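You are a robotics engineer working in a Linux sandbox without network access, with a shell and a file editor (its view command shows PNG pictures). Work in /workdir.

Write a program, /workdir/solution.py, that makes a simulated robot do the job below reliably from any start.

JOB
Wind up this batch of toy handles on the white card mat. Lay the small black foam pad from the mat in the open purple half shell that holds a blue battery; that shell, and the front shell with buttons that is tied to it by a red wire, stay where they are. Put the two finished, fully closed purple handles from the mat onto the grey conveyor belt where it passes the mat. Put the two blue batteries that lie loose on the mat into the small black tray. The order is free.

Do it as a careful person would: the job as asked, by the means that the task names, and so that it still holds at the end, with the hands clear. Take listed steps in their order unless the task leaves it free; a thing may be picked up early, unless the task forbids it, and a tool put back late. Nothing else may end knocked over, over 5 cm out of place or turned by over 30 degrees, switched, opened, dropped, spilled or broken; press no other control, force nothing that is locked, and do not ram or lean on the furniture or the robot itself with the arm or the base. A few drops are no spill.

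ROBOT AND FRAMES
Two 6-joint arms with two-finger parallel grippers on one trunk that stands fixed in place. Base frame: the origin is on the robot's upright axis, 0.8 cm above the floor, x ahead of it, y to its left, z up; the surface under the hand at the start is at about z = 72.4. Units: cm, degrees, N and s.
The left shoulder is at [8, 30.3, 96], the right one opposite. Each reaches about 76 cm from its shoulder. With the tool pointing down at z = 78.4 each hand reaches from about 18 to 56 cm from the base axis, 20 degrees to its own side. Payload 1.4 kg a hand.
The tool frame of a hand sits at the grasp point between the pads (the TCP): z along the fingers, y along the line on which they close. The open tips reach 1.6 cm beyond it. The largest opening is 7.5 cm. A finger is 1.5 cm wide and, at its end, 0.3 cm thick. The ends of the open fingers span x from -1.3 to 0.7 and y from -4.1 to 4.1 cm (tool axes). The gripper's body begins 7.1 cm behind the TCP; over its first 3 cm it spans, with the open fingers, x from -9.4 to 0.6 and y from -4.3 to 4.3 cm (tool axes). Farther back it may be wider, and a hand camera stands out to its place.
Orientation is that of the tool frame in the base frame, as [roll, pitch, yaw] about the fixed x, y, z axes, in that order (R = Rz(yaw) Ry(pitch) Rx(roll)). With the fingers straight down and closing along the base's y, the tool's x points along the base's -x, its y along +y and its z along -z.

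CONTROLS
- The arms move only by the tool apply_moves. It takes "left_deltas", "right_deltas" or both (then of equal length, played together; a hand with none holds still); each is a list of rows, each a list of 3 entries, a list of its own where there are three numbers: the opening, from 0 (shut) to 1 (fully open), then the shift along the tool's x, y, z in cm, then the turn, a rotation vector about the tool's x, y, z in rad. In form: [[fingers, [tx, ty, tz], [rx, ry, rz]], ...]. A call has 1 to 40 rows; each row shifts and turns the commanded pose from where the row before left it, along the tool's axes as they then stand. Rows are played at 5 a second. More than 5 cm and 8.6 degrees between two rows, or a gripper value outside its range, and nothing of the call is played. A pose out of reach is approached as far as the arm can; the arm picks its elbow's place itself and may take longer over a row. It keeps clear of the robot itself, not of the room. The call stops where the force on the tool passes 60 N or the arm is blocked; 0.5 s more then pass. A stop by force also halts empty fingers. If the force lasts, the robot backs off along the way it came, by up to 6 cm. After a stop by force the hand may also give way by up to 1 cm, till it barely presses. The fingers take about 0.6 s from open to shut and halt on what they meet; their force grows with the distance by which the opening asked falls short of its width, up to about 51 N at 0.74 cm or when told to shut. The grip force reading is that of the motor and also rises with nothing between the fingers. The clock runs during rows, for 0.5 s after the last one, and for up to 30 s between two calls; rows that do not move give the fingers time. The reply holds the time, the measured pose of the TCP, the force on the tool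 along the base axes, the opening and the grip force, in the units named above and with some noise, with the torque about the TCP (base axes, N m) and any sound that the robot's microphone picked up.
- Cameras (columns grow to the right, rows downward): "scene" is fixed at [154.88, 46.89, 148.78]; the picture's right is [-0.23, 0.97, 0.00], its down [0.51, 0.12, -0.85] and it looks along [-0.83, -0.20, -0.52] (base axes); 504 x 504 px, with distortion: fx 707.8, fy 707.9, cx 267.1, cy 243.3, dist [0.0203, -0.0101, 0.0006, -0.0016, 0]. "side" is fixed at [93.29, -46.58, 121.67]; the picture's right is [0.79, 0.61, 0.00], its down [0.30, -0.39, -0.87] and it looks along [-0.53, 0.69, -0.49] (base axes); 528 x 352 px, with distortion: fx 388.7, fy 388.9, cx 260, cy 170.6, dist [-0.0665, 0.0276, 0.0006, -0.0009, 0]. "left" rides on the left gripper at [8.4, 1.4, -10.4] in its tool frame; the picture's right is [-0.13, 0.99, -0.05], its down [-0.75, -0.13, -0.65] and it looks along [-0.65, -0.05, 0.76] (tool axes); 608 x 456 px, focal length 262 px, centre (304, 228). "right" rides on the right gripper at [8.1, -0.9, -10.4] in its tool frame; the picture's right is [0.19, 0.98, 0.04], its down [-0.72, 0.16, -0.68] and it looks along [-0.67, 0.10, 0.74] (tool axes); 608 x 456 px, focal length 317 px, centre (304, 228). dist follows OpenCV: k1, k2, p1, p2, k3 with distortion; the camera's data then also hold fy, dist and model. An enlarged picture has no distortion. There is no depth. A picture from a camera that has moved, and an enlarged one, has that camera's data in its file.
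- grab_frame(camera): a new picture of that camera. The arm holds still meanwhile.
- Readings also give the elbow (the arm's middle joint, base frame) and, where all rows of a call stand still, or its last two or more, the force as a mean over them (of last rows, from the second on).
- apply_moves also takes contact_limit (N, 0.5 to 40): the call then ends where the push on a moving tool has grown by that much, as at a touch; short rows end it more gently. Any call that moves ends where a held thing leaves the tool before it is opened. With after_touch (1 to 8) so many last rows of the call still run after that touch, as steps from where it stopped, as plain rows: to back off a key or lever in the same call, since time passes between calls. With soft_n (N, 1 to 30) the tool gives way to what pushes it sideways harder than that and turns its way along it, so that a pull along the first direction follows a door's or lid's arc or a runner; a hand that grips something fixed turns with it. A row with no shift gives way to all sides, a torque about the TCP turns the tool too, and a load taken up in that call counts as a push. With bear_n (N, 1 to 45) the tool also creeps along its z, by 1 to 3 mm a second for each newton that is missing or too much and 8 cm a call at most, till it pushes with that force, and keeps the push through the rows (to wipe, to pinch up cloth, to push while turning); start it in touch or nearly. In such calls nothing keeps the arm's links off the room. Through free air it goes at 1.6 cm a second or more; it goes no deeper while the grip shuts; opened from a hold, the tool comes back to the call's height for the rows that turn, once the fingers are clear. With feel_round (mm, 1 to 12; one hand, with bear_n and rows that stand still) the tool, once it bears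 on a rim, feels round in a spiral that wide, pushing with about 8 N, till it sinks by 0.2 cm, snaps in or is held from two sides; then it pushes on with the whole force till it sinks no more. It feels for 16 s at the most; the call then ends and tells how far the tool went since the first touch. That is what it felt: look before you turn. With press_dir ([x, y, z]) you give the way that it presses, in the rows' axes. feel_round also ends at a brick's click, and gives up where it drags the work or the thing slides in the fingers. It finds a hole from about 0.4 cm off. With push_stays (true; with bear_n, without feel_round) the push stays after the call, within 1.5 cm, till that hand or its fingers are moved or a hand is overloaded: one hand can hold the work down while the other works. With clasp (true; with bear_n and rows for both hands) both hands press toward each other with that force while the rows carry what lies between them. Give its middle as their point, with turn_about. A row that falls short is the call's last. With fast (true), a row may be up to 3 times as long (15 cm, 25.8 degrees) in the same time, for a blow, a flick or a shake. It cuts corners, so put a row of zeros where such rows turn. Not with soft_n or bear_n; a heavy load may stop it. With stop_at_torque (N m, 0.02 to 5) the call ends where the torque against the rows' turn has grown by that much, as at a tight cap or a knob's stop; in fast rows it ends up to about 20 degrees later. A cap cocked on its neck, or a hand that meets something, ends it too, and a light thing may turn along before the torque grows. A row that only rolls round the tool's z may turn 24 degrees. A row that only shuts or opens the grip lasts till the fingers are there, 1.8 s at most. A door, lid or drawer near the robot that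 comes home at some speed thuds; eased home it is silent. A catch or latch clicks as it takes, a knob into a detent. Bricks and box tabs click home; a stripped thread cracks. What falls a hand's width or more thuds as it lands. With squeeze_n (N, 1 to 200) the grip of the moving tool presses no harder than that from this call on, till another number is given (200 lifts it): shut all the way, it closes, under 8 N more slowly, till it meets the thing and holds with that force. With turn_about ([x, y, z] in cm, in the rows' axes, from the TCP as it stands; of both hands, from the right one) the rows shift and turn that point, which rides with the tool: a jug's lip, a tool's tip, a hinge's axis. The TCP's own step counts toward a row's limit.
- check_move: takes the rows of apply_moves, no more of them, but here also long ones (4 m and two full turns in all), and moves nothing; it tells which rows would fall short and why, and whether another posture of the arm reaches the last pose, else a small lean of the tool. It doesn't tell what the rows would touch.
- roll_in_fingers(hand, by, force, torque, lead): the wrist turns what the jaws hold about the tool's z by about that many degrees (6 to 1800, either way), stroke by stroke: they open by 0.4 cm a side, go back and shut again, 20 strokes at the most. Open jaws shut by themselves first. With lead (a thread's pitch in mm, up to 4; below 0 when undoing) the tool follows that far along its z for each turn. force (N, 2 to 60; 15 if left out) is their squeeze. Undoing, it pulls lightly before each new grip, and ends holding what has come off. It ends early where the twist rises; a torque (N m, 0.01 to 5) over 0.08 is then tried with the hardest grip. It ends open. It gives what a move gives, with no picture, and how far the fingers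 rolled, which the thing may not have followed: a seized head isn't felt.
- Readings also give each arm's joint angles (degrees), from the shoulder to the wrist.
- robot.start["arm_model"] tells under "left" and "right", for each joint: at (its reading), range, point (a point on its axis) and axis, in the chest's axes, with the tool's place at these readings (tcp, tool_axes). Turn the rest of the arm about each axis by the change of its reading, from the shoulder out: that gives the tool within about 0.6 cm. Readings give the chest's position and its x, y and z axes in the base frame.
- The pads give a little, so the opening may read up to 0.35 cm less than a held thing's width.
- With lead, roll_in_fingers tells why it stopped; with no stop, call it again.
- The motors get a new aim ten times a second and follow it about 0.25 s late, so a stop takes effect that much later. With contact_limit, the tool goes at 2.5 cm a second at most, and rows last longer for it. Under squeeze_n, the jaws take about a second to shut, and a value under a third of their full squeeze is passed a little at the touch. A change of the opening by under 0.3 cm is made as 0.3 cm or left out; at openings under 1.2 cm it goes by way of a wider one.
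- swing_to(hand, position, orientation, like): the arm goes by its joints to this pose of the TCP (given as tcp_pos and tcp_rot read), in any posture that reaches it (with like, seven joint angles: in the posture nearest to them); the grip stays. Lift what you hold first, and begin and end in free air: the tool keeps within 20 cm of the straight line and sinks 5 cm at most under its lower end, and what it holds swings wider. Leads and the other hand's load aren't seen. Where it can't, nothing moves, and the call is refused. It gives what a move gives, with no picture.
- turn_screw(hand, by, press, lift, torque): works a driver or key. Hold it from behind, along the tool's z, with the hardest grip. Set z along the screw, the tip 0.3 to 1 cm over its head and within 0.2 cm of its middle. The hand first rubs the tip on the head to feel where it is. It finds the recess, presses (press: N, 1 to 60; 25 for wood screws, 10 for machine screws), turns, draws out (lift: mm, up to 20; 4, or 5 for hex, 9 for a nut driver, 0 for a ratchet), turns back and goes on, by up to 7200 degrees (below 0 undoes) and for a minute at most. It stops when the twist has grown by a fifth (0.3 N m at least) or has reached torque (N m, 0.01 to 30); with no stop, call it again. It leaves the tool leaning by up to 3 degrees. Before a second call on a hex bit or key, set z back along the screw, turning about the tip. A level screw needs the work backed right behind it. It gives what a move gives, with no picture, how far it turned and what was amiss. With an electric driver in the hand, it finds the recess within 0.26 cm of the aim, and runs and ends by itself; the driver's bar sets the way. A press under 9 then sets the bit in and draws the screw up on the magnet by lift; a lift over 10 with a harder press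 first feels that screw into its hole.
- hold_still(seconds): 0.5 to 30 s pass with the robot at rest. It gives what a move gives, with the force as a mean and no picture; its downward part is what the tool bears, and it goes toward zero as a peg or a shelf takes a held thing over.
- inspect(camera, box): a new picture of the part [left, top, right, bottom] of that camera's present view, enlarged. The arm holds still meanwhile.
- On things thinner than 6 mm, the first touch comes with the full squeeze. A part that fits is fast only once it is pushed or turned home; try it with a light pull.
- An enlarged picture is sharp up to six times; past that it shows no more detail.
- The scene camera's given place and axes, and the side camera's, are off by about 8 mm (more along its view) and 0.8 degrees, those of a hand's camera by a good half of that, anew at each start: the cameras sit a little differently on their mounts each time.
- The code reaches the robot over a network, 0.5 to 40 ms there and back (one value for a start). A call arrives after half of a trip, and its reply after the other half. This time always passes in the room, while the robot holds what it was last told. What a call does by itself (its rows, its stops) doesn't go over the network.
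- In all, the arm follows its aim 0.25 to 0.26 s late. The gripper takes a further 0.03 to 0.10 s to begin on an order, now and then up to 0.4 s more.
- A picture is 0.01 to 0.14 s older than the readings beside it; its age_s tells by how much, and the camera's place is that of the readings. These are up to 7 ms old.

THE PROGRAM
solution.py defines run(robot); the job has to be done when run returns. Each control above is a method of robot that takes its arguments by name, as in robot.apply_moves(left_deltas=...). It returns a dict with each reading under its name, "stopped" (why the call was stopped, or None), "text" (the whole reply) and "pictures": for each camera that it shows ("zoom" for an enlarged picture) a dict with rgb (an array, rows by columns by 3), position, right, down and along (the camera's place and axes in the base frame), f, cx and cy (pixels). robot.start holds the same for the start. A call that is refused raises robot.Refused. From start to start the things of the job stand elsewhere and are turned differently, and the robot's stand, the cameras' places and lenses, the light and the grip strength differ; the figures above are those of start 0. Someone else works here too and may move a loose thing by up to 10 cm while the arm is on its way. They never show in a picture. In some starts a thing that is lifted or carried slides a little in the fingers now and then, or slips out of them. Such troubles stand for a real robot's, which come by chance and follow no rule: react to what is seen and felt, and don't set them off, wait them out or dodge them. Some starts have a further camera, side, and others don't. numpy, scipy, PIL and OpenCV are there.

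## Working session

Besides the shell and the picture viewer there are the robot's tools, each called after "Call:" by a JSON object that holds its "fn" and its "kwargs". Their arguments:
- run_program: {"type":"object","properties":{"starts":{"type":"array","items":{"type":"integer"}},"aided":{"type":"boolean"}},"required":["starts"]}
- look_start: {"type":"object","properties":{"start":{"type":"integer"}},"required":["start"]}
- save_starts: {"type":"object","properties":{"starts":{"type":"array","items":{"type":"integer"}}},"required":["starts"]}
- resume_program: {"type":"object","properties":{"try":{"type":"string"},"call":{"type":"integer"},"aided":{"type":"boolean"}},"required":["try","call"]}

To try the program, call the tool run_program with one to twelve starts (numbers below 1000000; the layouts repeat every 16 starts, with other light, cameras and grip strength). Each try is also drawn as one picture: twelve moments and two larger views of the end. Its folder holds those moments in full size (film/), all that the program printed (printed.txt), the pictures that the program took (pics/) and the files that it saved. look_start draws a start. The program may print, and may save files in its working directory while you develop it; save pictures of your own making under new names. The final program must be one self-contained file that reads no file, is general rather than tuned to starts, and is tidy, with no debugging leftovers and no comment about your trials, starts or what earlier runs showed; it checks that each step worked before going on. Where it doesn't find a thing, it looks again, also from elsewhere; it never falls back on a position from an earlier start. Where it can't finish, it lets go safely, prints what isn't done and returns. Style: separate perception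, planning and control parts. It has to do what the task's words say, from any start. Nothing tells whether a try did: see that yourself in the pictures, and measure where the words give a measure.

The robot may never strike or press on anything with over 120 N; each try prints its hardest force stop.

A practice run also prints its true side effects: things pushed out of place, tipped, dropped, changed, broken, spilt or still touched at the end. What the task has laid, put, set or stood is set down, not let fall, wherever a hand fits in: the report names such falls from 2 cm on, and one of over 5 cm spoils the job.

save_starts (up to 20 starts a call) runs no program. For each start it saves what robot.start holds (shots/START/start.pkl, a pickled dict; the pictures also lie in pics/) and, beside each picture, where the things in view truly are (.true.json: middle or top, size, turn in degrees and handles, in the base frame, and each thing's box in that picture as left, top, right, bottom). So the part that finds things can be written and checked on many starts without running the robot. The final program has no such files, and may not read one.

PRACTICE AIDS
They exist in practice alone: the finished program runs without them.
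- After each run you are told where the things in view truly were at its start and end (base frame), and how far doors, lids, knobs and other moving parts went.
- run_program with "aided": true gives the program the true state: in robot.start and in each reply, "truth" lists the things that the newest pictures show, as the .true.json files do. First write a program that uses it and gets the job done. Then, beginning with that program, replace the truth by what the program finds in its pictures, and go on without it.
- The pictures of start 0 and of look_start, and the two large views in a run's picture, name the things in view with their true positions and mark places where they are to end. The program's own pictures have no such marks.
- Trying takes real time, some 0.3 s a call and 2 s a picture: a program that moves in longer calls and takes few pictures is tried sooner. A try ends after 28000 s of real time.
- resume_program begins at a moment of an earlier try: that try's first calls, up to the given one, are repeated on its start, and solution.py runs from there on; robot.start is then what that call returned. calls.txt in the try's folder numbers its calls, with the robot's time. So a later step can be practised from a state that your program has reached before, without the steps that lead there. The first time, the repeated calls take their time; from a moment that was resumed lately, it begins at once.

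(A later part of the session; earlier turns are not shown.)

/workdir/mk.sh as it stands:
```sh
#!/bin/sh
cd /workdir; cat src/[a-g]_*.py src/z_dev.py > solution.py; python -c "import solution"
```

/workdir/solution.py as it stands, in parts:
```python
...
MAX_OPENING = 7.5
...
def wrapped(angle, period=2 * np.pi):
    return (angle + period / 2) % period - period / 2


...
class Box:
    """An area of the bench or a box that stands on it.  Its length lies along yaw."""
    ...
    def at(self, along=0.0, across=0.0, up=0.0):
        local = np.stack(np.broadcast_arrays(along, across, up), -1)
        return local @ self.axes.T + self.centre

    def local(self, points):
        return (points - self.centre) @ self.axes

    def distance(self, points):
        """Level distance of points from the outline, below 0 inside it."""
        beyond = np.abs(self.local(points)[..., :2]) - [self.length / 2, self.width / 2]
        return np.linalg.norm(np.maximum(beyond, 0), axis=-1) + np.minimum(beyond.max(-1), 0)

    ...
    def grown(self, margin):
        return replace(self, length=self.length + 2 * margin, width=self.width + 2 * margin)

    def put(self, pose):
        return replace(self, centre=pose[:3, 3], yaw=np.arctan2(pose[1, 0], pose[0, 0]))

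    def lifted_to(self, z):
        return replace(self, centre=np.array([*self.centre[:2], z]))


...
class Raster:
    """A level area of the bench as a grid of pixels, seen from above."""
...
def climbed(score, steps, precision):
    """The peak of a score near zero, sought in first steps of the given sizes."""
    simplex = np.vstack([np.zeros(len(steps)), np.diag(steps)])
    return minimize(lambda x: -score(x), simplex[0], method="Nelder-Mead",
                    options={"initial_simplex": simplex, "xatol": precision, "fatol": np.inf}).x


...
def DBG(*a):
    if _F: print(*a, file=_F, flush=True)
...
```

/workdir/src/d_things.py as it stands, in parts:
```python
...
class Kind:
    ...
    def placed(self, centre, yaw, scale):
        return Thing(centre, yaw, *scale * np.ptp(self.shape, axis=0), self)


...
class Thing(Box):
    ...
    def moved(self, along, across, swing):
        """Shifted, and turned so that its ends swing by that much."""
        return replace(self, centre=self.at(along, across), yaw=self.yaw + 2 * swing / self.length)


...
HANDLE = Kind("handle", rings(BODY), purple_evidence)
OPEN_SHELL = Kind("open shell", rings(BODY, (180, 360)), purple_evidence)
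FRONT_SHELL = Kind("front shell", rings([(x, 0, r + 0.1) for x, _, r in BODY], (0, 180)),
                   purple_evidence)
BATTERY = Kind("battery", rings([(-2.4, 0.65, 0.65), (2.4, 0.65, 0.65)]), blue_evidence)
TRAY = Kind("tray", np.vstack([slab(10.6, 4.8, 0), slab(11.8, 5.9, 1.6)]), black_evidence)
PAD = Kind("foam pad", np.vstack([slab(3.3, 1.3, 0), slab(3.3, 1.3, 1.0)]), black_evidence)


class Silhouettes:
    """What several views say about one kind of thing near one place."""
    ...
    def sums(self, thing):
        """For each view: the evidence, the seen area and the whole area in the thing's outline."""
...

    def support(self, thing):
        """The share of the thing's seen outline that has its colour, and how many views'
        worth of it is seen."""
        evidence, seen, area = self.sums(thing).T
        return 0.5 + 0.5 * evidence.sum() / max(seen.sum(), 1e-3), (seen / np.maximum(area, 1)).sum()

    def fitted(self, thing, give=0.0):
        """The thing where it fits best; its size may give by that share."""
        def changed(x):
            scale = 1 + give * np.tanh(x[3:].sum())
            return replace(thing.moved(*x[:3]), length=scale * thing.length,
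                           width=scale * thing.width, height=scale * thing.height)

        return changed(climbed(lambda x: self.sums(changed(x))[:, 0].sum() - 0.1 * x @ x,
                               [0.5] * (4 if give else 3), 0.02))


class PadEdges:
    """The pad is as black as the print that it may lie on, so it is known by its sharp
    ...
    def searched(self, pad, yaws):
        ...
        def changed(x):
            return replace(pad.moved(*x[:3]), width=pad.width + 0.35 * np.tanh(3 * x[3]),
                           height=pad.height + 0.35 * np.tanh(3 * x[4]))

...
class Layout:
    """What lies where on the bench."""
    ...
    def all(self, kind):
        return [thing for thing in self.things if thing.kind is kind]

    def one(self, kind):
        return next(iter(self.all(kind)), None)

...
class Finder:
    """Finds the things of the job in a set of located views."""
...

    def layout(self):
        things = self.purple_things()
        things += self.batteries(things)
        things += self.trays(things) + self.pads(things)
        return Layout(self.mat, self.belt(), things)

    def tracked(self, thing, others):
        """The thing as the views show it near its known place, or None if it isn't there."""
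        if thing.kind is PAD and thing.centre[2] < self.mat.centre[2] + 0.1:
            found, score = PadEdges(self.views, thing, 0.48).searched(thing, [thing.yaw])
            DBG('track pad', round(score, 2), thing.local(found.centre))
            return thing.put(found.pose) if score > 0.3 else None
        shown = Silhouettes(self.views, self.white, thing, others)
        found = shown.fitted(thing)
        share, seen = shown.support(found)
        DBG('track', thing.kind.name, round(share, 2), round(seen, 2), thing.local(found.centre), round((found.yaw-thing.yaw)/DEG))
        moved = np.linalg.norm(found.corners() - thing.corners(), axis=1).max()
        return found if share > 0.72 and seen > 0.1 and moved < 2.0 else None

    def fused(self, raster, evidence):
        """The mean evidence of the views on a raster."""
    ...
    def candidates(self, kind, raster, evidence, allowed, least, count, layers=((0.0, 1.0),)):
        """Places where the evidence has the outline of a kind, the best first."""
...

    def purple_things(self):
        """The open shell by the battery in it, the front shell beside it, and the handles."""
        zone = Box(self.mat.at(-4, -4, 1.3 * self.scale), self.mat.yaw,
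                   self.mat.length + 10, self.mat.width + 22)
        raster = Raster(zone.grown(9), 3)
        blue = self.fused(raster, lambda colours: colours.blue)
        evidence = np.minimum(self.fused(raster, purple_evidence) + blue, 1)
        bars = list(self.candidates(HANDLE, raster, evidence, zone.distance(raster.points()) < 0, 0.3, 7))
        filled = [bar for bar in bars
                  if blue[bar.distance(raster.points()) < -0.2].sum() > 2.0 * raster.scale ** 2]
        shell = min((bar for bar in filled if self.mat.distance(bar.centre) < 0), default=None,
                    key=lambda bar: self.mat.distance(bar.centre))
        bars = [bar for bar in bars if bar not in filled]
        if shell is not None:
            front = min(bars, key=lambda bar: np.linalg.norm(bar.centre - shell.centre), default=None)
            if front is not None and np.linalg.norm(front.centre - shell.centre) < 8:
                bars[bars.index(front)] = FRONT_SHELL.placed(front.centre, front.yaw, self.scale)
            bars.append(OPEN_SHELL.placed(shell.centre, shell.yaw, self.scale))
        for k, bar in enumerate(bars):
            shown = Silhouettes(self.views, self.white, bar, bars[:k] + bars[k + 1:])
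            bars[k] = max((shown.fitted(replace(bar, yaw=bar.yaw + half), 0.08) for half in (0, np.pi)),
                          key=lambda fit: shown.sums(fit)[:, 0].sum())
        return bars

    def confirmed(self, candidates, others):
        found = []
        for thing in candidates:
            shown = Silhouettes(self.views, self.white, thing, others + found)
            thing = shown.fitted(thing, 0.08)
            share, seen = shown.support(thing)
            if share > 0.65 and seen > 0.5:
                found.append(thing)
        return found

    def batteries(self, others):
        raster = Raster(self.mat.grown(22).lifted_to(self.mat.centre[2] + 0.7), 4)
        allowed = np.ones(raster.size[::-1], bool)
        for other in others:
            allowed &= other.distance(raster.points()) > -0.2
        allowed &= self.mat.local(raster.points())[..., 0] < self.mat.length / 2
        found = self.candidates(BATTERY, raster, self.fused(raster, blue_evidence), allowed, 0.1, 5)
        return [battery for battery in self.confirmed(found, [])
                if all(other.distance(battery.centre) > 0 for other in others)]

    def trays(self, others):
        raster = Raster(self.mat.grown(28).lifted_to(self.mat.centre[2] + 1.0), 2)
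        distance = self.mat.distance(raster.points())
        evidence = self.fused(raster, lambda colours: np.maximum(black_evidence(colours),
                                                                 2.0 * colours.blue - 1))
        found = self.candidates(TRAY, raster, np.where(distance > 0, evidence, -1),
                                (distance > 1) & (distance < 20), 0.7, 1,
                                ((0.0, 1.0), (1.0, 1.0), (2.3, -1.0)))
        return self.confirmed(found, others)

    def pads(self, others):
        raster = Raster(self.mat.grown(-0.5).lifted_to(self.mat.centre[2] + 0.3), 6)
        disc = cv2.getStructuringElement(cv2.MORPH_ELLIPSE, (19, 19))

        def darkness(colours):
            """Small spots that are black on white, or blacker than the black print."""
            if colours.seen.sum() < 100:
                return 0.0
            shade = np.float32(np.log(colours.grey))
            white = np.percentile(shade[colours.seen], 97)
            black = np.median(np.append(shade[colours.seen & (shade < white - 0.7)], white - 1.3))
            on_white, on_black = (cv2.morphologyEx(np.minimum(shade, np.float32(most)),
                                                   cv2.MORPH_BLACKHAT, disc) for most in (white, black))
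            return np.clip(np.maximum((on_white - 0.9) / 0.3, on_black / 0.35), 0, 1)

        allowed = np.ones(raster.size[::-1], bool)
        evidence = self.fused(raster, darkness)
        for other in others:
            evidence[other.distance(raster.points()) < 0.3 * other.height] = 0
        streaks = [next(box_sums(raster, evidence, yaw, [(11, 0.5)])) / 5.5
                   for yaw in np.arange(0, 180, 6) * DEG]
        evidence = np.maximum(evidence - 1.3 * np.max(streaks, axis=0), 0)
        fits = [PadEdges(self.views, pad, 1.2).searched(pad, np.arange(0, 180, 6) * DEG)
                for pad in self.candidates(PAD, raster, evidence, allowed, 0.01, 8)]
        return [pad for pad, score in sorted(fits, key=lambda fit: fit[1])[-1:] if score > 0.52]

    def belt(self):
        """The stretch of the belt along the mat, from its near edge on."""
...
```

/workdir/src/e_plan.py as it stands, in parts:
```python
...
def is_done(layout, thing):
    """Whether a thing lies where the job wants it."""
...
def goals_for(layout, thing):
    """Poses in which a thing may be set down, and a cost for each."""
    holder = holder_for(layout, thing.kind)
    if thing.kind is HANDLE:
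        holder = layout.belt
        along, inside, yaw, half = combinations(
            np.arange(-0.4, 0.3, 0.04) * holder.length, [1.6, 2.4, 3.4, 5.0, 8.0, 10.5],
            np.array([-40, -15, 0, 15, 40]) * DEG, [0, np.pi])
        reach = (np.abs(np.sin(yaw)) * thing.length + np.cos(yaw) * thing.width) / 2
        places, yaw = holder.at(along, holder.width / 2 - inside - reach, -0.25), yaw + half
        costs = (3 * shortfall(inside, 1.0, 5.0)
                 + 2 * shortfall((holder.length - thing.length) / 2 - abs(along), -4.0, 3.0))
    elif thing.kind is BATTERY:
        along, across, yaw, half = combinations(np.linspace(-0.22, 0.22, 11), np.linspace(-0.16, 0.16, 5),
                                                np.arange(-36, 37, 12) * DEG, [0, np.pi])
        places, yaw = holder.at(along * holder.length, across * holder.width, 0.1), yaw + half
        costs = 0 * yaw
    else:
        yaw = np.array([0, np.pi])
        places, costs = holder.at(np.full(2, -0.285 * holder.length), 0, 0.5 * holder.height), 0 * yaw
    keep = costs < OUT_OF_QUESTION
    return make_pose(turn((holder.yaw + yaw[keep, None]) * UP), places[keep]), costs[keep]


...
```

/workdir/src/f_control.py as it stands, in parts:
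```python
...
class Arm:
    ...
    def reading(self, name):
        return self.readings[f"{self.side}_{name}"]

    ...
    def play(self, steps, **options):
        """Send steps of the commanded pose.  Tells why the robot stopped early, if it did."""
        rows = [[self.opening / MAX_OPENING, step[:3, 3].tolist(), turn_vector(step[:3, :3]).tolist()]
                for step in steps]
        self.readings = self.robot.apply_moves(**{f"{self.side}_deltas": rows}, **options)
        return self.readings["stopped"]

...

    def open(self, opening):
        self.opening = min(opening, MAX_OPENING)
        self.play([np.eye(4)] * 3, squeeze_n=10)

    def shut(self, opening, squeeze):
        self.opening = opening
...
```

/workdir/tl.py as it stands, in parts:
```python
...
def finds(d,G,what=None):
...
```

View /workdir/view/s.png

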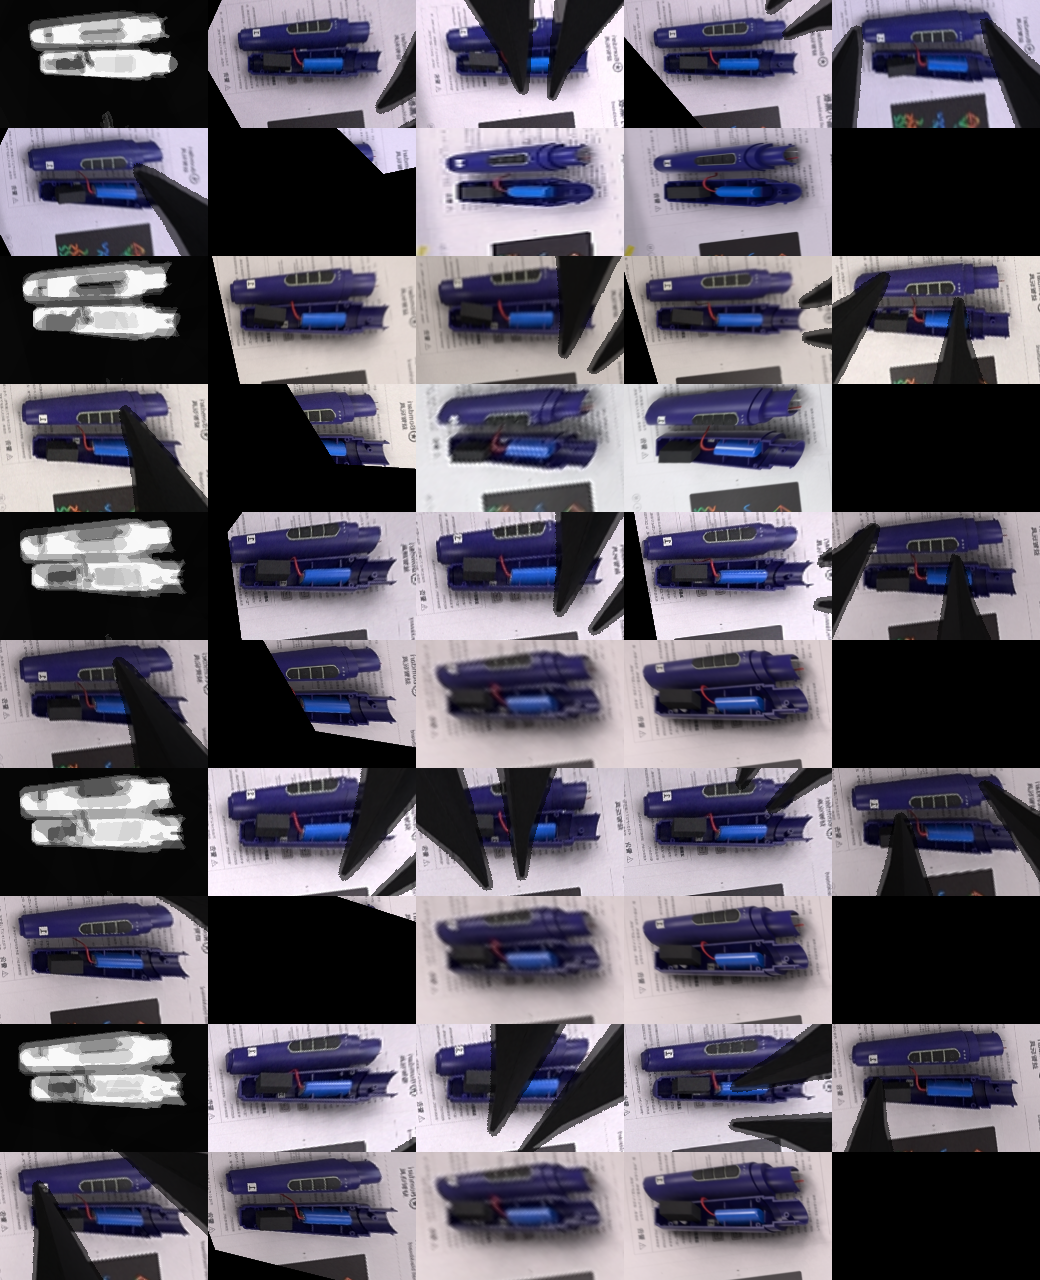

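```bash
cd /workdir && export OMP_NUM_THREADS=1 OPENBLAS_NUM_THREADS=1 && python - <<'EOF'
p='src/d_things.py';s=open(p).read()
s=s.replace("""            return replace(thing.moved(*x[:3]), length=scale * thing.length,
                           width=scale * thing.width, height=scale * thing.height)

        return changed(climbed(lambda x: self.sums(changed(x))[:, 0].sum() - 0.1 * x @ x,
                               [0.5] * (4 if give else 3), 0.02))
""","""            return replace(thing.moved(*2.5 * np.tanh(x[:3] / 2.5)), length=scale * thing.length,
                           width=scale * thing.width, height=scale * thing.height)

        return changed(climbed(lambda x: self.evidence(changed(x)) - 0.1 * x @ x,
                               [0.5] * (4 if give else 3), 0.02))

    def best_fit(self, guesses):
        return max((self.fitted(guess, 0.08) for guess in guesses), key=self.evidence)
""")
s=s.replace("""    def support(self, thing):""","""    def evidence(self, thing):
        return self.sums(thing)[:, 0].sum()

    def support(self, thing):""")
a=s.index("    def layout(self):");b=s.index("        shown = Silhouettes(self.views, self.white, thing, others)\n        found = shown.fitted(thing)")
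s=s[:a]+'''    def layout(self):
        cells = {battery: self.shell_round(battery) for battery in self.batteries()}
        things = self.purple_things([shell for shell in cells.values() if shell])
        things += [battery for battery in cells
                   if not cells[battery] and all(other.distance(battery.centre) > 0 for other in things)]
        things += self.trays(things) + (self.laid_pads(things) or self.loose_pads(things))
        return Layout(self.mat, self.belt(), things)

    def tracked(self, thing, others):
        """The thing as the views show it near its known place, or None if it isn't there."""
        if thing.kind is PAD and thing.centre[2] > self.mat.centre[2] + 0.1:
            return next(iter(self.laid_pads(others)), None)
        if thing.kind is PAD:
            found, score = PadEdges(self.views, thing, 0.48).searched(thing, [thing.yaw])
            DBG('track pad', round(score, 2), thing.local(found.centre))
            return thing.put(found.pose) if score > 0.3 else None
'''+s[b:]
a=s.index("    def purple_things(self):");b=s.index("    def confirmed(")
s=s[:a]+'''    def shell_round(self, battery):
        """The open shell that holds a battery, or None if the battery lies loose."""
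        guesses = [OPEN_SHELL.placed(battery.at(along * self.scale), battery.yaw + half, self.scale)
                   for along, half in ((-1.1, 0), (1.1, np.pi))]
        shown = Silhouettes(self.views, self.white, guesses[0].moved(1.1, 0, 0))
        shell = shown.best_fit(guesses)
        DBG('shell?', round(shown.support(shell)[0], 2), shell.local(battery.centre))
        holds = shell.distance(battery.centre) < -0.25 * shell.width
        return shell if holds and shown.support(shell)[0] > 0.7 else None

    def purple_things(self, open_shells):
        """The open shell on the mat, the front shell beside it, and the handles."""
        zone = Box(self.mat.at(-4, -6, 1.3 * self.scale), self.mat.yaw,
                   self.mat.length + 10, self.mat.width + 28)
        raster = Raster(zone.grown(9), 3)
        points, evidence = raster.points(), self.fused(raster, purple_evidence)
        for shell in open_shells:
            evidence[shell.distance(points) < 0] = -1
        bars = list(self.candidates(HANDLE, raster, evidence, zone.distance(points) < 0, 0.3, 6))
        for shell in sorted(open_shells, key=lambda shell: self.mat.distance(shell.centre))[:1]:
            front = min(bars, key=lambda bar: np.linalg.norm(bar.centre - shell.centre), default=None)
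            if front is not None and np.linalg.norm(front.centre - shell.centre) < 8:
                bars[bars.index(front)] = FRONT_SHELL.placed(front.centre, front.yaw, self.scale)
            bars.append(OPEN_SHELL.placed(shell.centre, shell.yaw, self.scale))
        for k, bar in enumerate(bars):
            shown = Silhouettes(self.views, self.white, bar, bars[:k] + bars[k + 1:])
            halves = [0] if bar.kind is OPEN_SHELL else [0, np.pi]
            bars[k] = shown.best_fit(replace(bar, yaw=bar.yaw + half) for half in halves)
        return bars

'''+s[b:]
a=s.index("    def batteries(self, others):");b=s.index("    def trays(")
s=s[:a]+'''    def batteries(self):
        raster = Raster(self.mat.grown(22).lifted_to(self.mat.centre[2] + 0.8), 4)
        allowed = self.mat.local(raster.points())[..., 0] < self.mat.length / 2
        evidence = self.fused(raster, blue_evidence)
        return self.confirmed(self.candidates(BATTERY, raster, evidence, allowed, 0.1, 6), [])

'''+s[b:]
s=s.replace("    def pads(self, others):",'''    def laid_pads(self, others):
        """The pad in the open shell: a black stretch between its purple rims."""
        pads = []
        for shell in (thing for thing in others if thing.kind is OPEN_SHELL):
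            pad = PAD.placed(shell.at(up=PAD_SEAT * shell.height), shell.yaw, self.scale)
            raster = Raster(Box(shell.at(up=0.72 * shell.height), shell.yaw,
                                0.85 * shell.length, 0.7 * pad.width), 10)
            black = ndimage.uniform_filter1d(self.fused(raster, black_evidence).mean(0),
                                             int(8 * pad.length), mode="constant", cval=-1)
            DBG('laid pad', round(black.max(), 2), (black.argmax() - len(black) / 2) / 10)
            if black.max() > 0.2:
                pads.append(pad.moved((black.argmax() - len(black) / 2) / raster.scale, 0, 0))
        return pads

    def loose_pads(self, others):''')
s=s.replace("""black_evidence)


class Silhouettes""","""black_evidence)
PAD_SEAT = 0.5          # height of the ribs in the open shell, as a share of its own


class Silhouettes""")
open(p,'w').write(s)
p='src/e_plan.py';s=open(p).read()
s=s.replace("-0.285 * holder.length), 0, 0.5 * holder.height)","-0.265 * holder.length), 0, PAD_SEAT * holder.height)").replace("reach, -0.25)","reach, -0.1)")
open(p,'w').write(s)
p='src/f_control.py';s=open(p).read()
s=s.replace("""    def open(self, opening):
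        self.opening = min(opening, MAX_OPENING)
        self.play([np.eye(4)] * 3, squeeze_n=10)
""","""    def open(self, opening):
        width = self.reading("width")
        for self.opening in np.linspace(width, opening, max(int((opening - width) / 0.4), 1) + 1)[1:]:
            self.play([np.eye(4)] * 2, squeeze_n=10)
""")
open(p,'w').write(s)
EOF
./mk.sh; cat > t27.py <<'EOF'
import sys,time;from tl import *
import solution as G
msg=[];G.DBG=lambda *a: msg.append(' '.join(map(str,a[1:2])))
for pat in sys.argv[1:]:
  for d in sorted(glob.glob(f'runs/{pat}*')):
    first=None
    for r in finds(d,G,'layout'):
        msg.clear();t=time.time();L=G.Finder(r,r.views).layout();sh=L.one(G.OPEN_SHELL);first=first or sh
        print(d[5:],r.n,' '.join(t.kind.name[:2]+('*' if t.kind in G.WANTED and G.is_done(L,t) else '') for t in L.things),sh and (first.local(sh.centre)[:2],round(G.wrapped(sh.yaw-first.yaw)/G.DEG)),*msg,f't{time.time()-t:.0f}',flush=True)
EOF
(python t27.py 012 013_start13 > /tmp/a.txt &  python t27.py 013_start2 013_start4 > /tmp/b.txt; wait); cat /tmp/a.txt /tmp/b.txt | sed 's/array//'
```

```text
012_start0 29 ha ha fr op ba ba tr fo (([0., 0.]), 0) 0.91 0.16 0.16 -0.9 ha[-13.5, -12.2] ha[-12.1, 12.9] fr[-6.7, 0.3] op[-2.6, -0.2] ba[-16.6, 3.7] ba[-18.0, -1.9] tr[-31.3, 13.0] fo[9.0, -4.2] t4
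012_start0 155 ha* ha* fr op ba* ba* tr fo* (([ 0.09, -0.01]), 0) 0.78 0.34 0.32 0.86 ha[-6.0, -22.6]* ha[13.5, -23.1]* fr[-6.6, 0.4] op[-2.6, -0.3] ba[-33.6, 13.5]* ba[-29.1, 12.1]* tr[-31.3, 12.9] fo[-3.2, 4.3]* t2
012_start0 178 ha* ha* fr op ba* ba* tr fo* (([0.1 , 0.01]), 0) 0.83 0.31 0.3 0.84 ha[13.4, -23.1]* ha[-6.1, -22.6]* fr[-6.6, 0.5] op[-2.6, -0.3] ba[-33.7, 13.7]* ba[-29.1, 12.4]* tr[-31.2, 13.0] fo[-3.1, 4.2]* t2
012_start0 201 ha* ha* fr op ba* ba* tr fo* (([ 0.09, -0.02]), 0) 0.81 0.32 0.19 0.83 ha[-6.0, -22.6]* ha[13.3, -23.0]* fr[-6.7, 0.3] op[-2.6, -0.3] ba[-33.7, 13.5]* ba[-29.2, 12.5]* tr[-31.3, 12.9] fo[-3.2, 4.3]* t2
012_start11 31 ha ha fr op ba ba tr fo (([0., 0.]), 0) 0.87 0.18 0.46 -0.93 ha[-20.5, -14.1] ha[-14.8, 14.4] fr[-7.9, 0.6] op[-3.4, -0.2] ba[-20.6, -3.7] ba[-15.7, -9.1] tr[-33.0, 1.4] fo[9.5, -4.7] t4
012_start11 132 ha* ha* fr op ba* ba* tr fo (([ 0.05, -0.01]), 0) 0.27 0.24 0.89 -0.92 ha[14.3, -31.9]* ha[-16.5, -24.0]* fr[-7.9, 0.5] op[-3.4, -0.3] ba[-33.8, -1.3]* ba[-32.8, 4.4]* tr[-33.1, 1.5] fo[9.5, -4.7] t4
012_start11 177 ha* ha* fr op ba* ba* tr fo* (([-0.04, -0.02]), 0) 0.79 0.21 0.21 0.78 ha[14.3, -31.7]* ha[-16.5, -23.9]* fr[-7.9, 0.7] op[-3.5, -0.2] ba[-33.8, -1.3]* ba[-32.7, 4.5]* tr[-33.0, 1.4] fo[-3.9, 4.0]* t2
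012_start11 200 ha* ha* fr op ba* ba* tr fo* (([-0.24, -0.01]), 0) 0.24 0.26 0.83 0.79 ha[14.2, -31.8]* ha[-16.5, -24.0]* fr[-7.9, 0.6] op[-3.5, -0.0] ba[-32.8, 4.5]* ba[-33.8, -1.3]* tr[-33.1, 1.5] fo[-3.9, 3.8]* t2
012_start11 223 ha* ha* fr op ba* ba* tr fo* (([-0.37,  0.  ]), 0) 0.81 0.23 0.24 0.79 ha[-16.5, -24.0]* ha[14.2, -31.8]* fr[-7.9, 0.8] op[-3.5, 0.1] ba[-32.7, 4.4]* ba[-33.8, -1.3]* tr[-33.0, 1.4] fo[-3.9, 3.9]* t2
013_start13 32 ha ha fr op ba ba tr fo (([0., 0.]), 0) 0.89 0.27 0.24 -0.91 ha[-14.7, -12.6] ha[-12.7, 13.6] fr[-7.2, 0.5] op[-2.9, -0.0] ba[-16.3, 7.0] ba[-18.3, 2.6] tr[-32.9, -1.8] fo[9.5, -4.7] t4
013_start13 158 ha* ha* fr op ba* ba* tr fo* (([ 0.43, -0.  ]), 0) 0.26 0.28 0.79 0.89 ha[-11.2, -22.3]* ha[12.4, -25.3]* fr[-7.2, 0.5] op[-2.9, -0.4] ba[-33.1, 0.4]* ba[-33.4, -4.8]* tr[-32.9, -2.0] fo[-3.5, 4.9]* t2
013_start13 182 ha* ha* fr op ba* ba* tr fo* (([0.33, 0.02]), 0) 0.25 0.79 0.27 0.92 ha[-11.5, -22.3]* ha[12.2, -25.2]* fr[-7.2, 0.3] op[-2.9, -0.3] ba[-33.1, 0.5]* ba[-33.4, -4.6]* tr[-32.9, -1.9] fo[-3.4, 4.6]* t2
013_start13 206 ha* ha* fr op ba* ba* tr fo* (([0.21, 0.  ]), 0) 0.25 0.79 0.27 0.93 ha[-11.4, -22.4]* ha[12.1, -25.2]* fr[-7.2, 0.4] op[-2.9, -0.2] ba[-33.2, 0.3]* ba[-33.5, -4.8]* tr[-32.9, -1.9] fo[-3.5, 4.8]* t2
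013_start2 31 ha ha op ba ba tr fo (([0., 0.]), 0) 0.85 0.29 0.1 -0.9 ha[-8.6, -13.6] ha[-13.6, 14.0] op[-3.4, -0.3] ba[-17.7, 5.6] ba[-21.6, -6.8] tr[-32.1, -2.2] fo[9.2, -4.8] t4
013_start2 152 ha* ha* op ba* ba* tr fo* (([0.27, 0.03]), 0) 0.34 0.72 0.3 0.84 ha[-13.7, -25.1]* ha[14.7, -26.3]* op[-3.3, -0.5] ba[-32.6, -0.2]* ba[-32.0, -5.0]* tr[-32.1, -2.1] fo[-4.0, 4.9]* t2
013_start2 175 ha* ha* op ba* ba* tr fo* (([ 0.27, -0.04]), 1) 0.25 0.77 0.23 0.86 ha[-13.8, -25.0]* ha[14.5, -26.3]* op[-3.4, -0.5] ba[-32.6, -0.2]* ba[-31.9, -4.9]* tr[-32.1, -2.2] fo[-4.1, 5.0]* t2
013_start2 198 ha* ha* op ba* ba* tr fo* (([ 0.39, -0.02]), 0) 0.28 0.79 0.29 0.88 ha[-13.7, -25.0]* ha[14.4, -26.4]* op[-3.4, -0.7] ba[-32.6, -0.2]* ba[-31.9, -5.0]* tr[-32.1, -2.2] fo[-4.1, 5.0]* t2
013_start27 32 ha ha fr op ba ba tr fo (([0., 0.]), 0) 0.32 0.88 0.48 -0.94 ha[-15.4, 13.6] ha[-20.3, -15.3] fr[-8.1, -0.3] op[-3.7, -0.7] ba[-20.8, -4.8] ba[-15.7, -10.1] tr[-33.6, -0.2] fo[9.5, -4.9] t4
013_start27 136 ha* ha* fr op ba* ba* tr fo (([-0.15, -0.02]), 0) 0.32 0.28 0.89 -0.93 ha[-15.7, -24.7]* ha[13.1, -28.8]* fr[-8.1, -0.2] op[-3.7, -0.5] ba[-33.4, -1.1]* ba[-33.9, 3.4]* tr[-33.6, 0.1] fo[9.6, -4.9] t4
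013_start27 182 ha* ha* fr op ba* ba* tr fo* (([-0.32, -0.07]), 1) 0.29 0.31 0.79 0.83 ha[-15.7, -24.7]* ha[12.9, -28.6]* fr[-8.1, -0.2] op[-3.8, -0.4] ba[-33.4, -2.2]* ba[-34.2, 3.6]* tr[-33.5, -0.1] fo[-4.6, 4.7]* t2
013_start27 206 ha* ha* fr op ba* ba* tr fo* (([ 0.1 , -0.04]), 0) 0.3 0.3 0.8 0.85 ha[-15.5, -24.6]* ha[12.6, -28.6]* fr[-8.1, -0.1] op[-3.7, -0.8] ba[-33.4, -2.4]* ba[-34.1, 3.4]* tr[-33.6, -0.0] fo[-4.5, 4.8]* t2
013_start27 230 ha* ha* op ba* ba* tr fo* (([-0.21, -0.08]), 0) 0.29 0.26 0.78 0.86 ha[-15.7, -24.8]* ha[13.1, -28.7]* op[-3.8, -0.5] ba[-33.3, -2.2]* ba[-33.9, 3.3]* tr[-33.5, 0.0] fo[-4.5, 4.6]* t2
013_start4 29 ha ha fr op ba ba tr fo (([0., 0.]), 0) 0.94 0.11 0.21 -0.91 ha[-19.9, -12.2] ha[-14.9, 13.6] fr[-8.5, 0.3] op[-3.8, 0.1] ba[-22.6, -4.0] ba[-18.5, 5.9] tr[-33.5, -0.9] fo[9.3, -4.8] t4
013_start4 107 ha* ha fr op ba* ba* tr fo (([-0.01,  0.  ]), 0) 0.23 0.28 0.93 -0.87 ha[7.1, -29.3]* ha[-14.8, 13.6] fr[-8.5, 0.4] op[-3.8, 0.1] ba[-33.7, 1.7]* ba[-34.8, -2.9]* tr[-33.5, -1.0] fo[9.5, -4.7] t4
013_start4 148 ha* ha* fr op ba* ba* tr fo (([0.26, 0.03]), 0) 0.91 0.21 0.27 -0.87 ha[-13.5, -28.8]* ha[6.8, -29.2]* fr[-8.4, 0.4] op[-3.8, -0.2] ba[-33.6, 1.7]* ba[-34.7, -2.9]* tr[-33.5, -0.9] fo[9.5, -4.7] t4
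013_start4 190 ha* ha* fr op ba* ba* tr fo* (([ 0.43, -0.02]), 0) 0.27 0.91 0.24 0.92 ha[-13.6, -28.8]* ha[7.0, -29.2]* fr[-8.4, 0.3] op[-3.8, -0.4] ba[-34.7, -2.9]* ba[-33.7, 1.7]* tr[-33.5, -0.9] fo[-4.5, 4.9]* t2
013_start4 211 ha* ha* fr op ba* ba* tr fo* (([ 0.44, -0.01]), 0) 0.87 0.22 0.26 0.91 ha[-13.5, -28.9]* ha[6.9, -29.3]* fr[-8.4, 0.3] op[-3.8, -0.4] ba[-33.6, 1.7]* ba[-34.7, -2.9]* tr[-33.5, -0.9] fo[-4.5, 4.8]* t2
013_start4 232 ha* ha* fr op ba* ba* tr fo* (([ 0.46, -0.03]), 0) 0.22 0.92 0.27 0.91 ha[-13.5, -28.9]* ha[7.0, -29.2]* fr[-8.5, 0.4] op[-3.8, -0.4] ba[-33.7, 1.7]* ba[-34.7, -2.8]* tr[-33.5, -0.9] fo[-4.5, 4.8]* t2
```

```bash
cd /workdir && wc -l src/*.py && cat mk.sh
```

```text
  209 src/a_geom.py
  219 src/b_view.py
  242 src/c_calib.py
   73 src/collect.py
  369 src/d_things.py
  285 src/e_plan.py
  143 src/f_control.py
  275 src/g_job.py
    1 src/layouts.py
   59 src/z_dev.py
 1875 total
#!/bin/sh
cd /workdir; cat src/[a-g]_*.py src/z_dev.py > solution.py; python -c "import solution"
```

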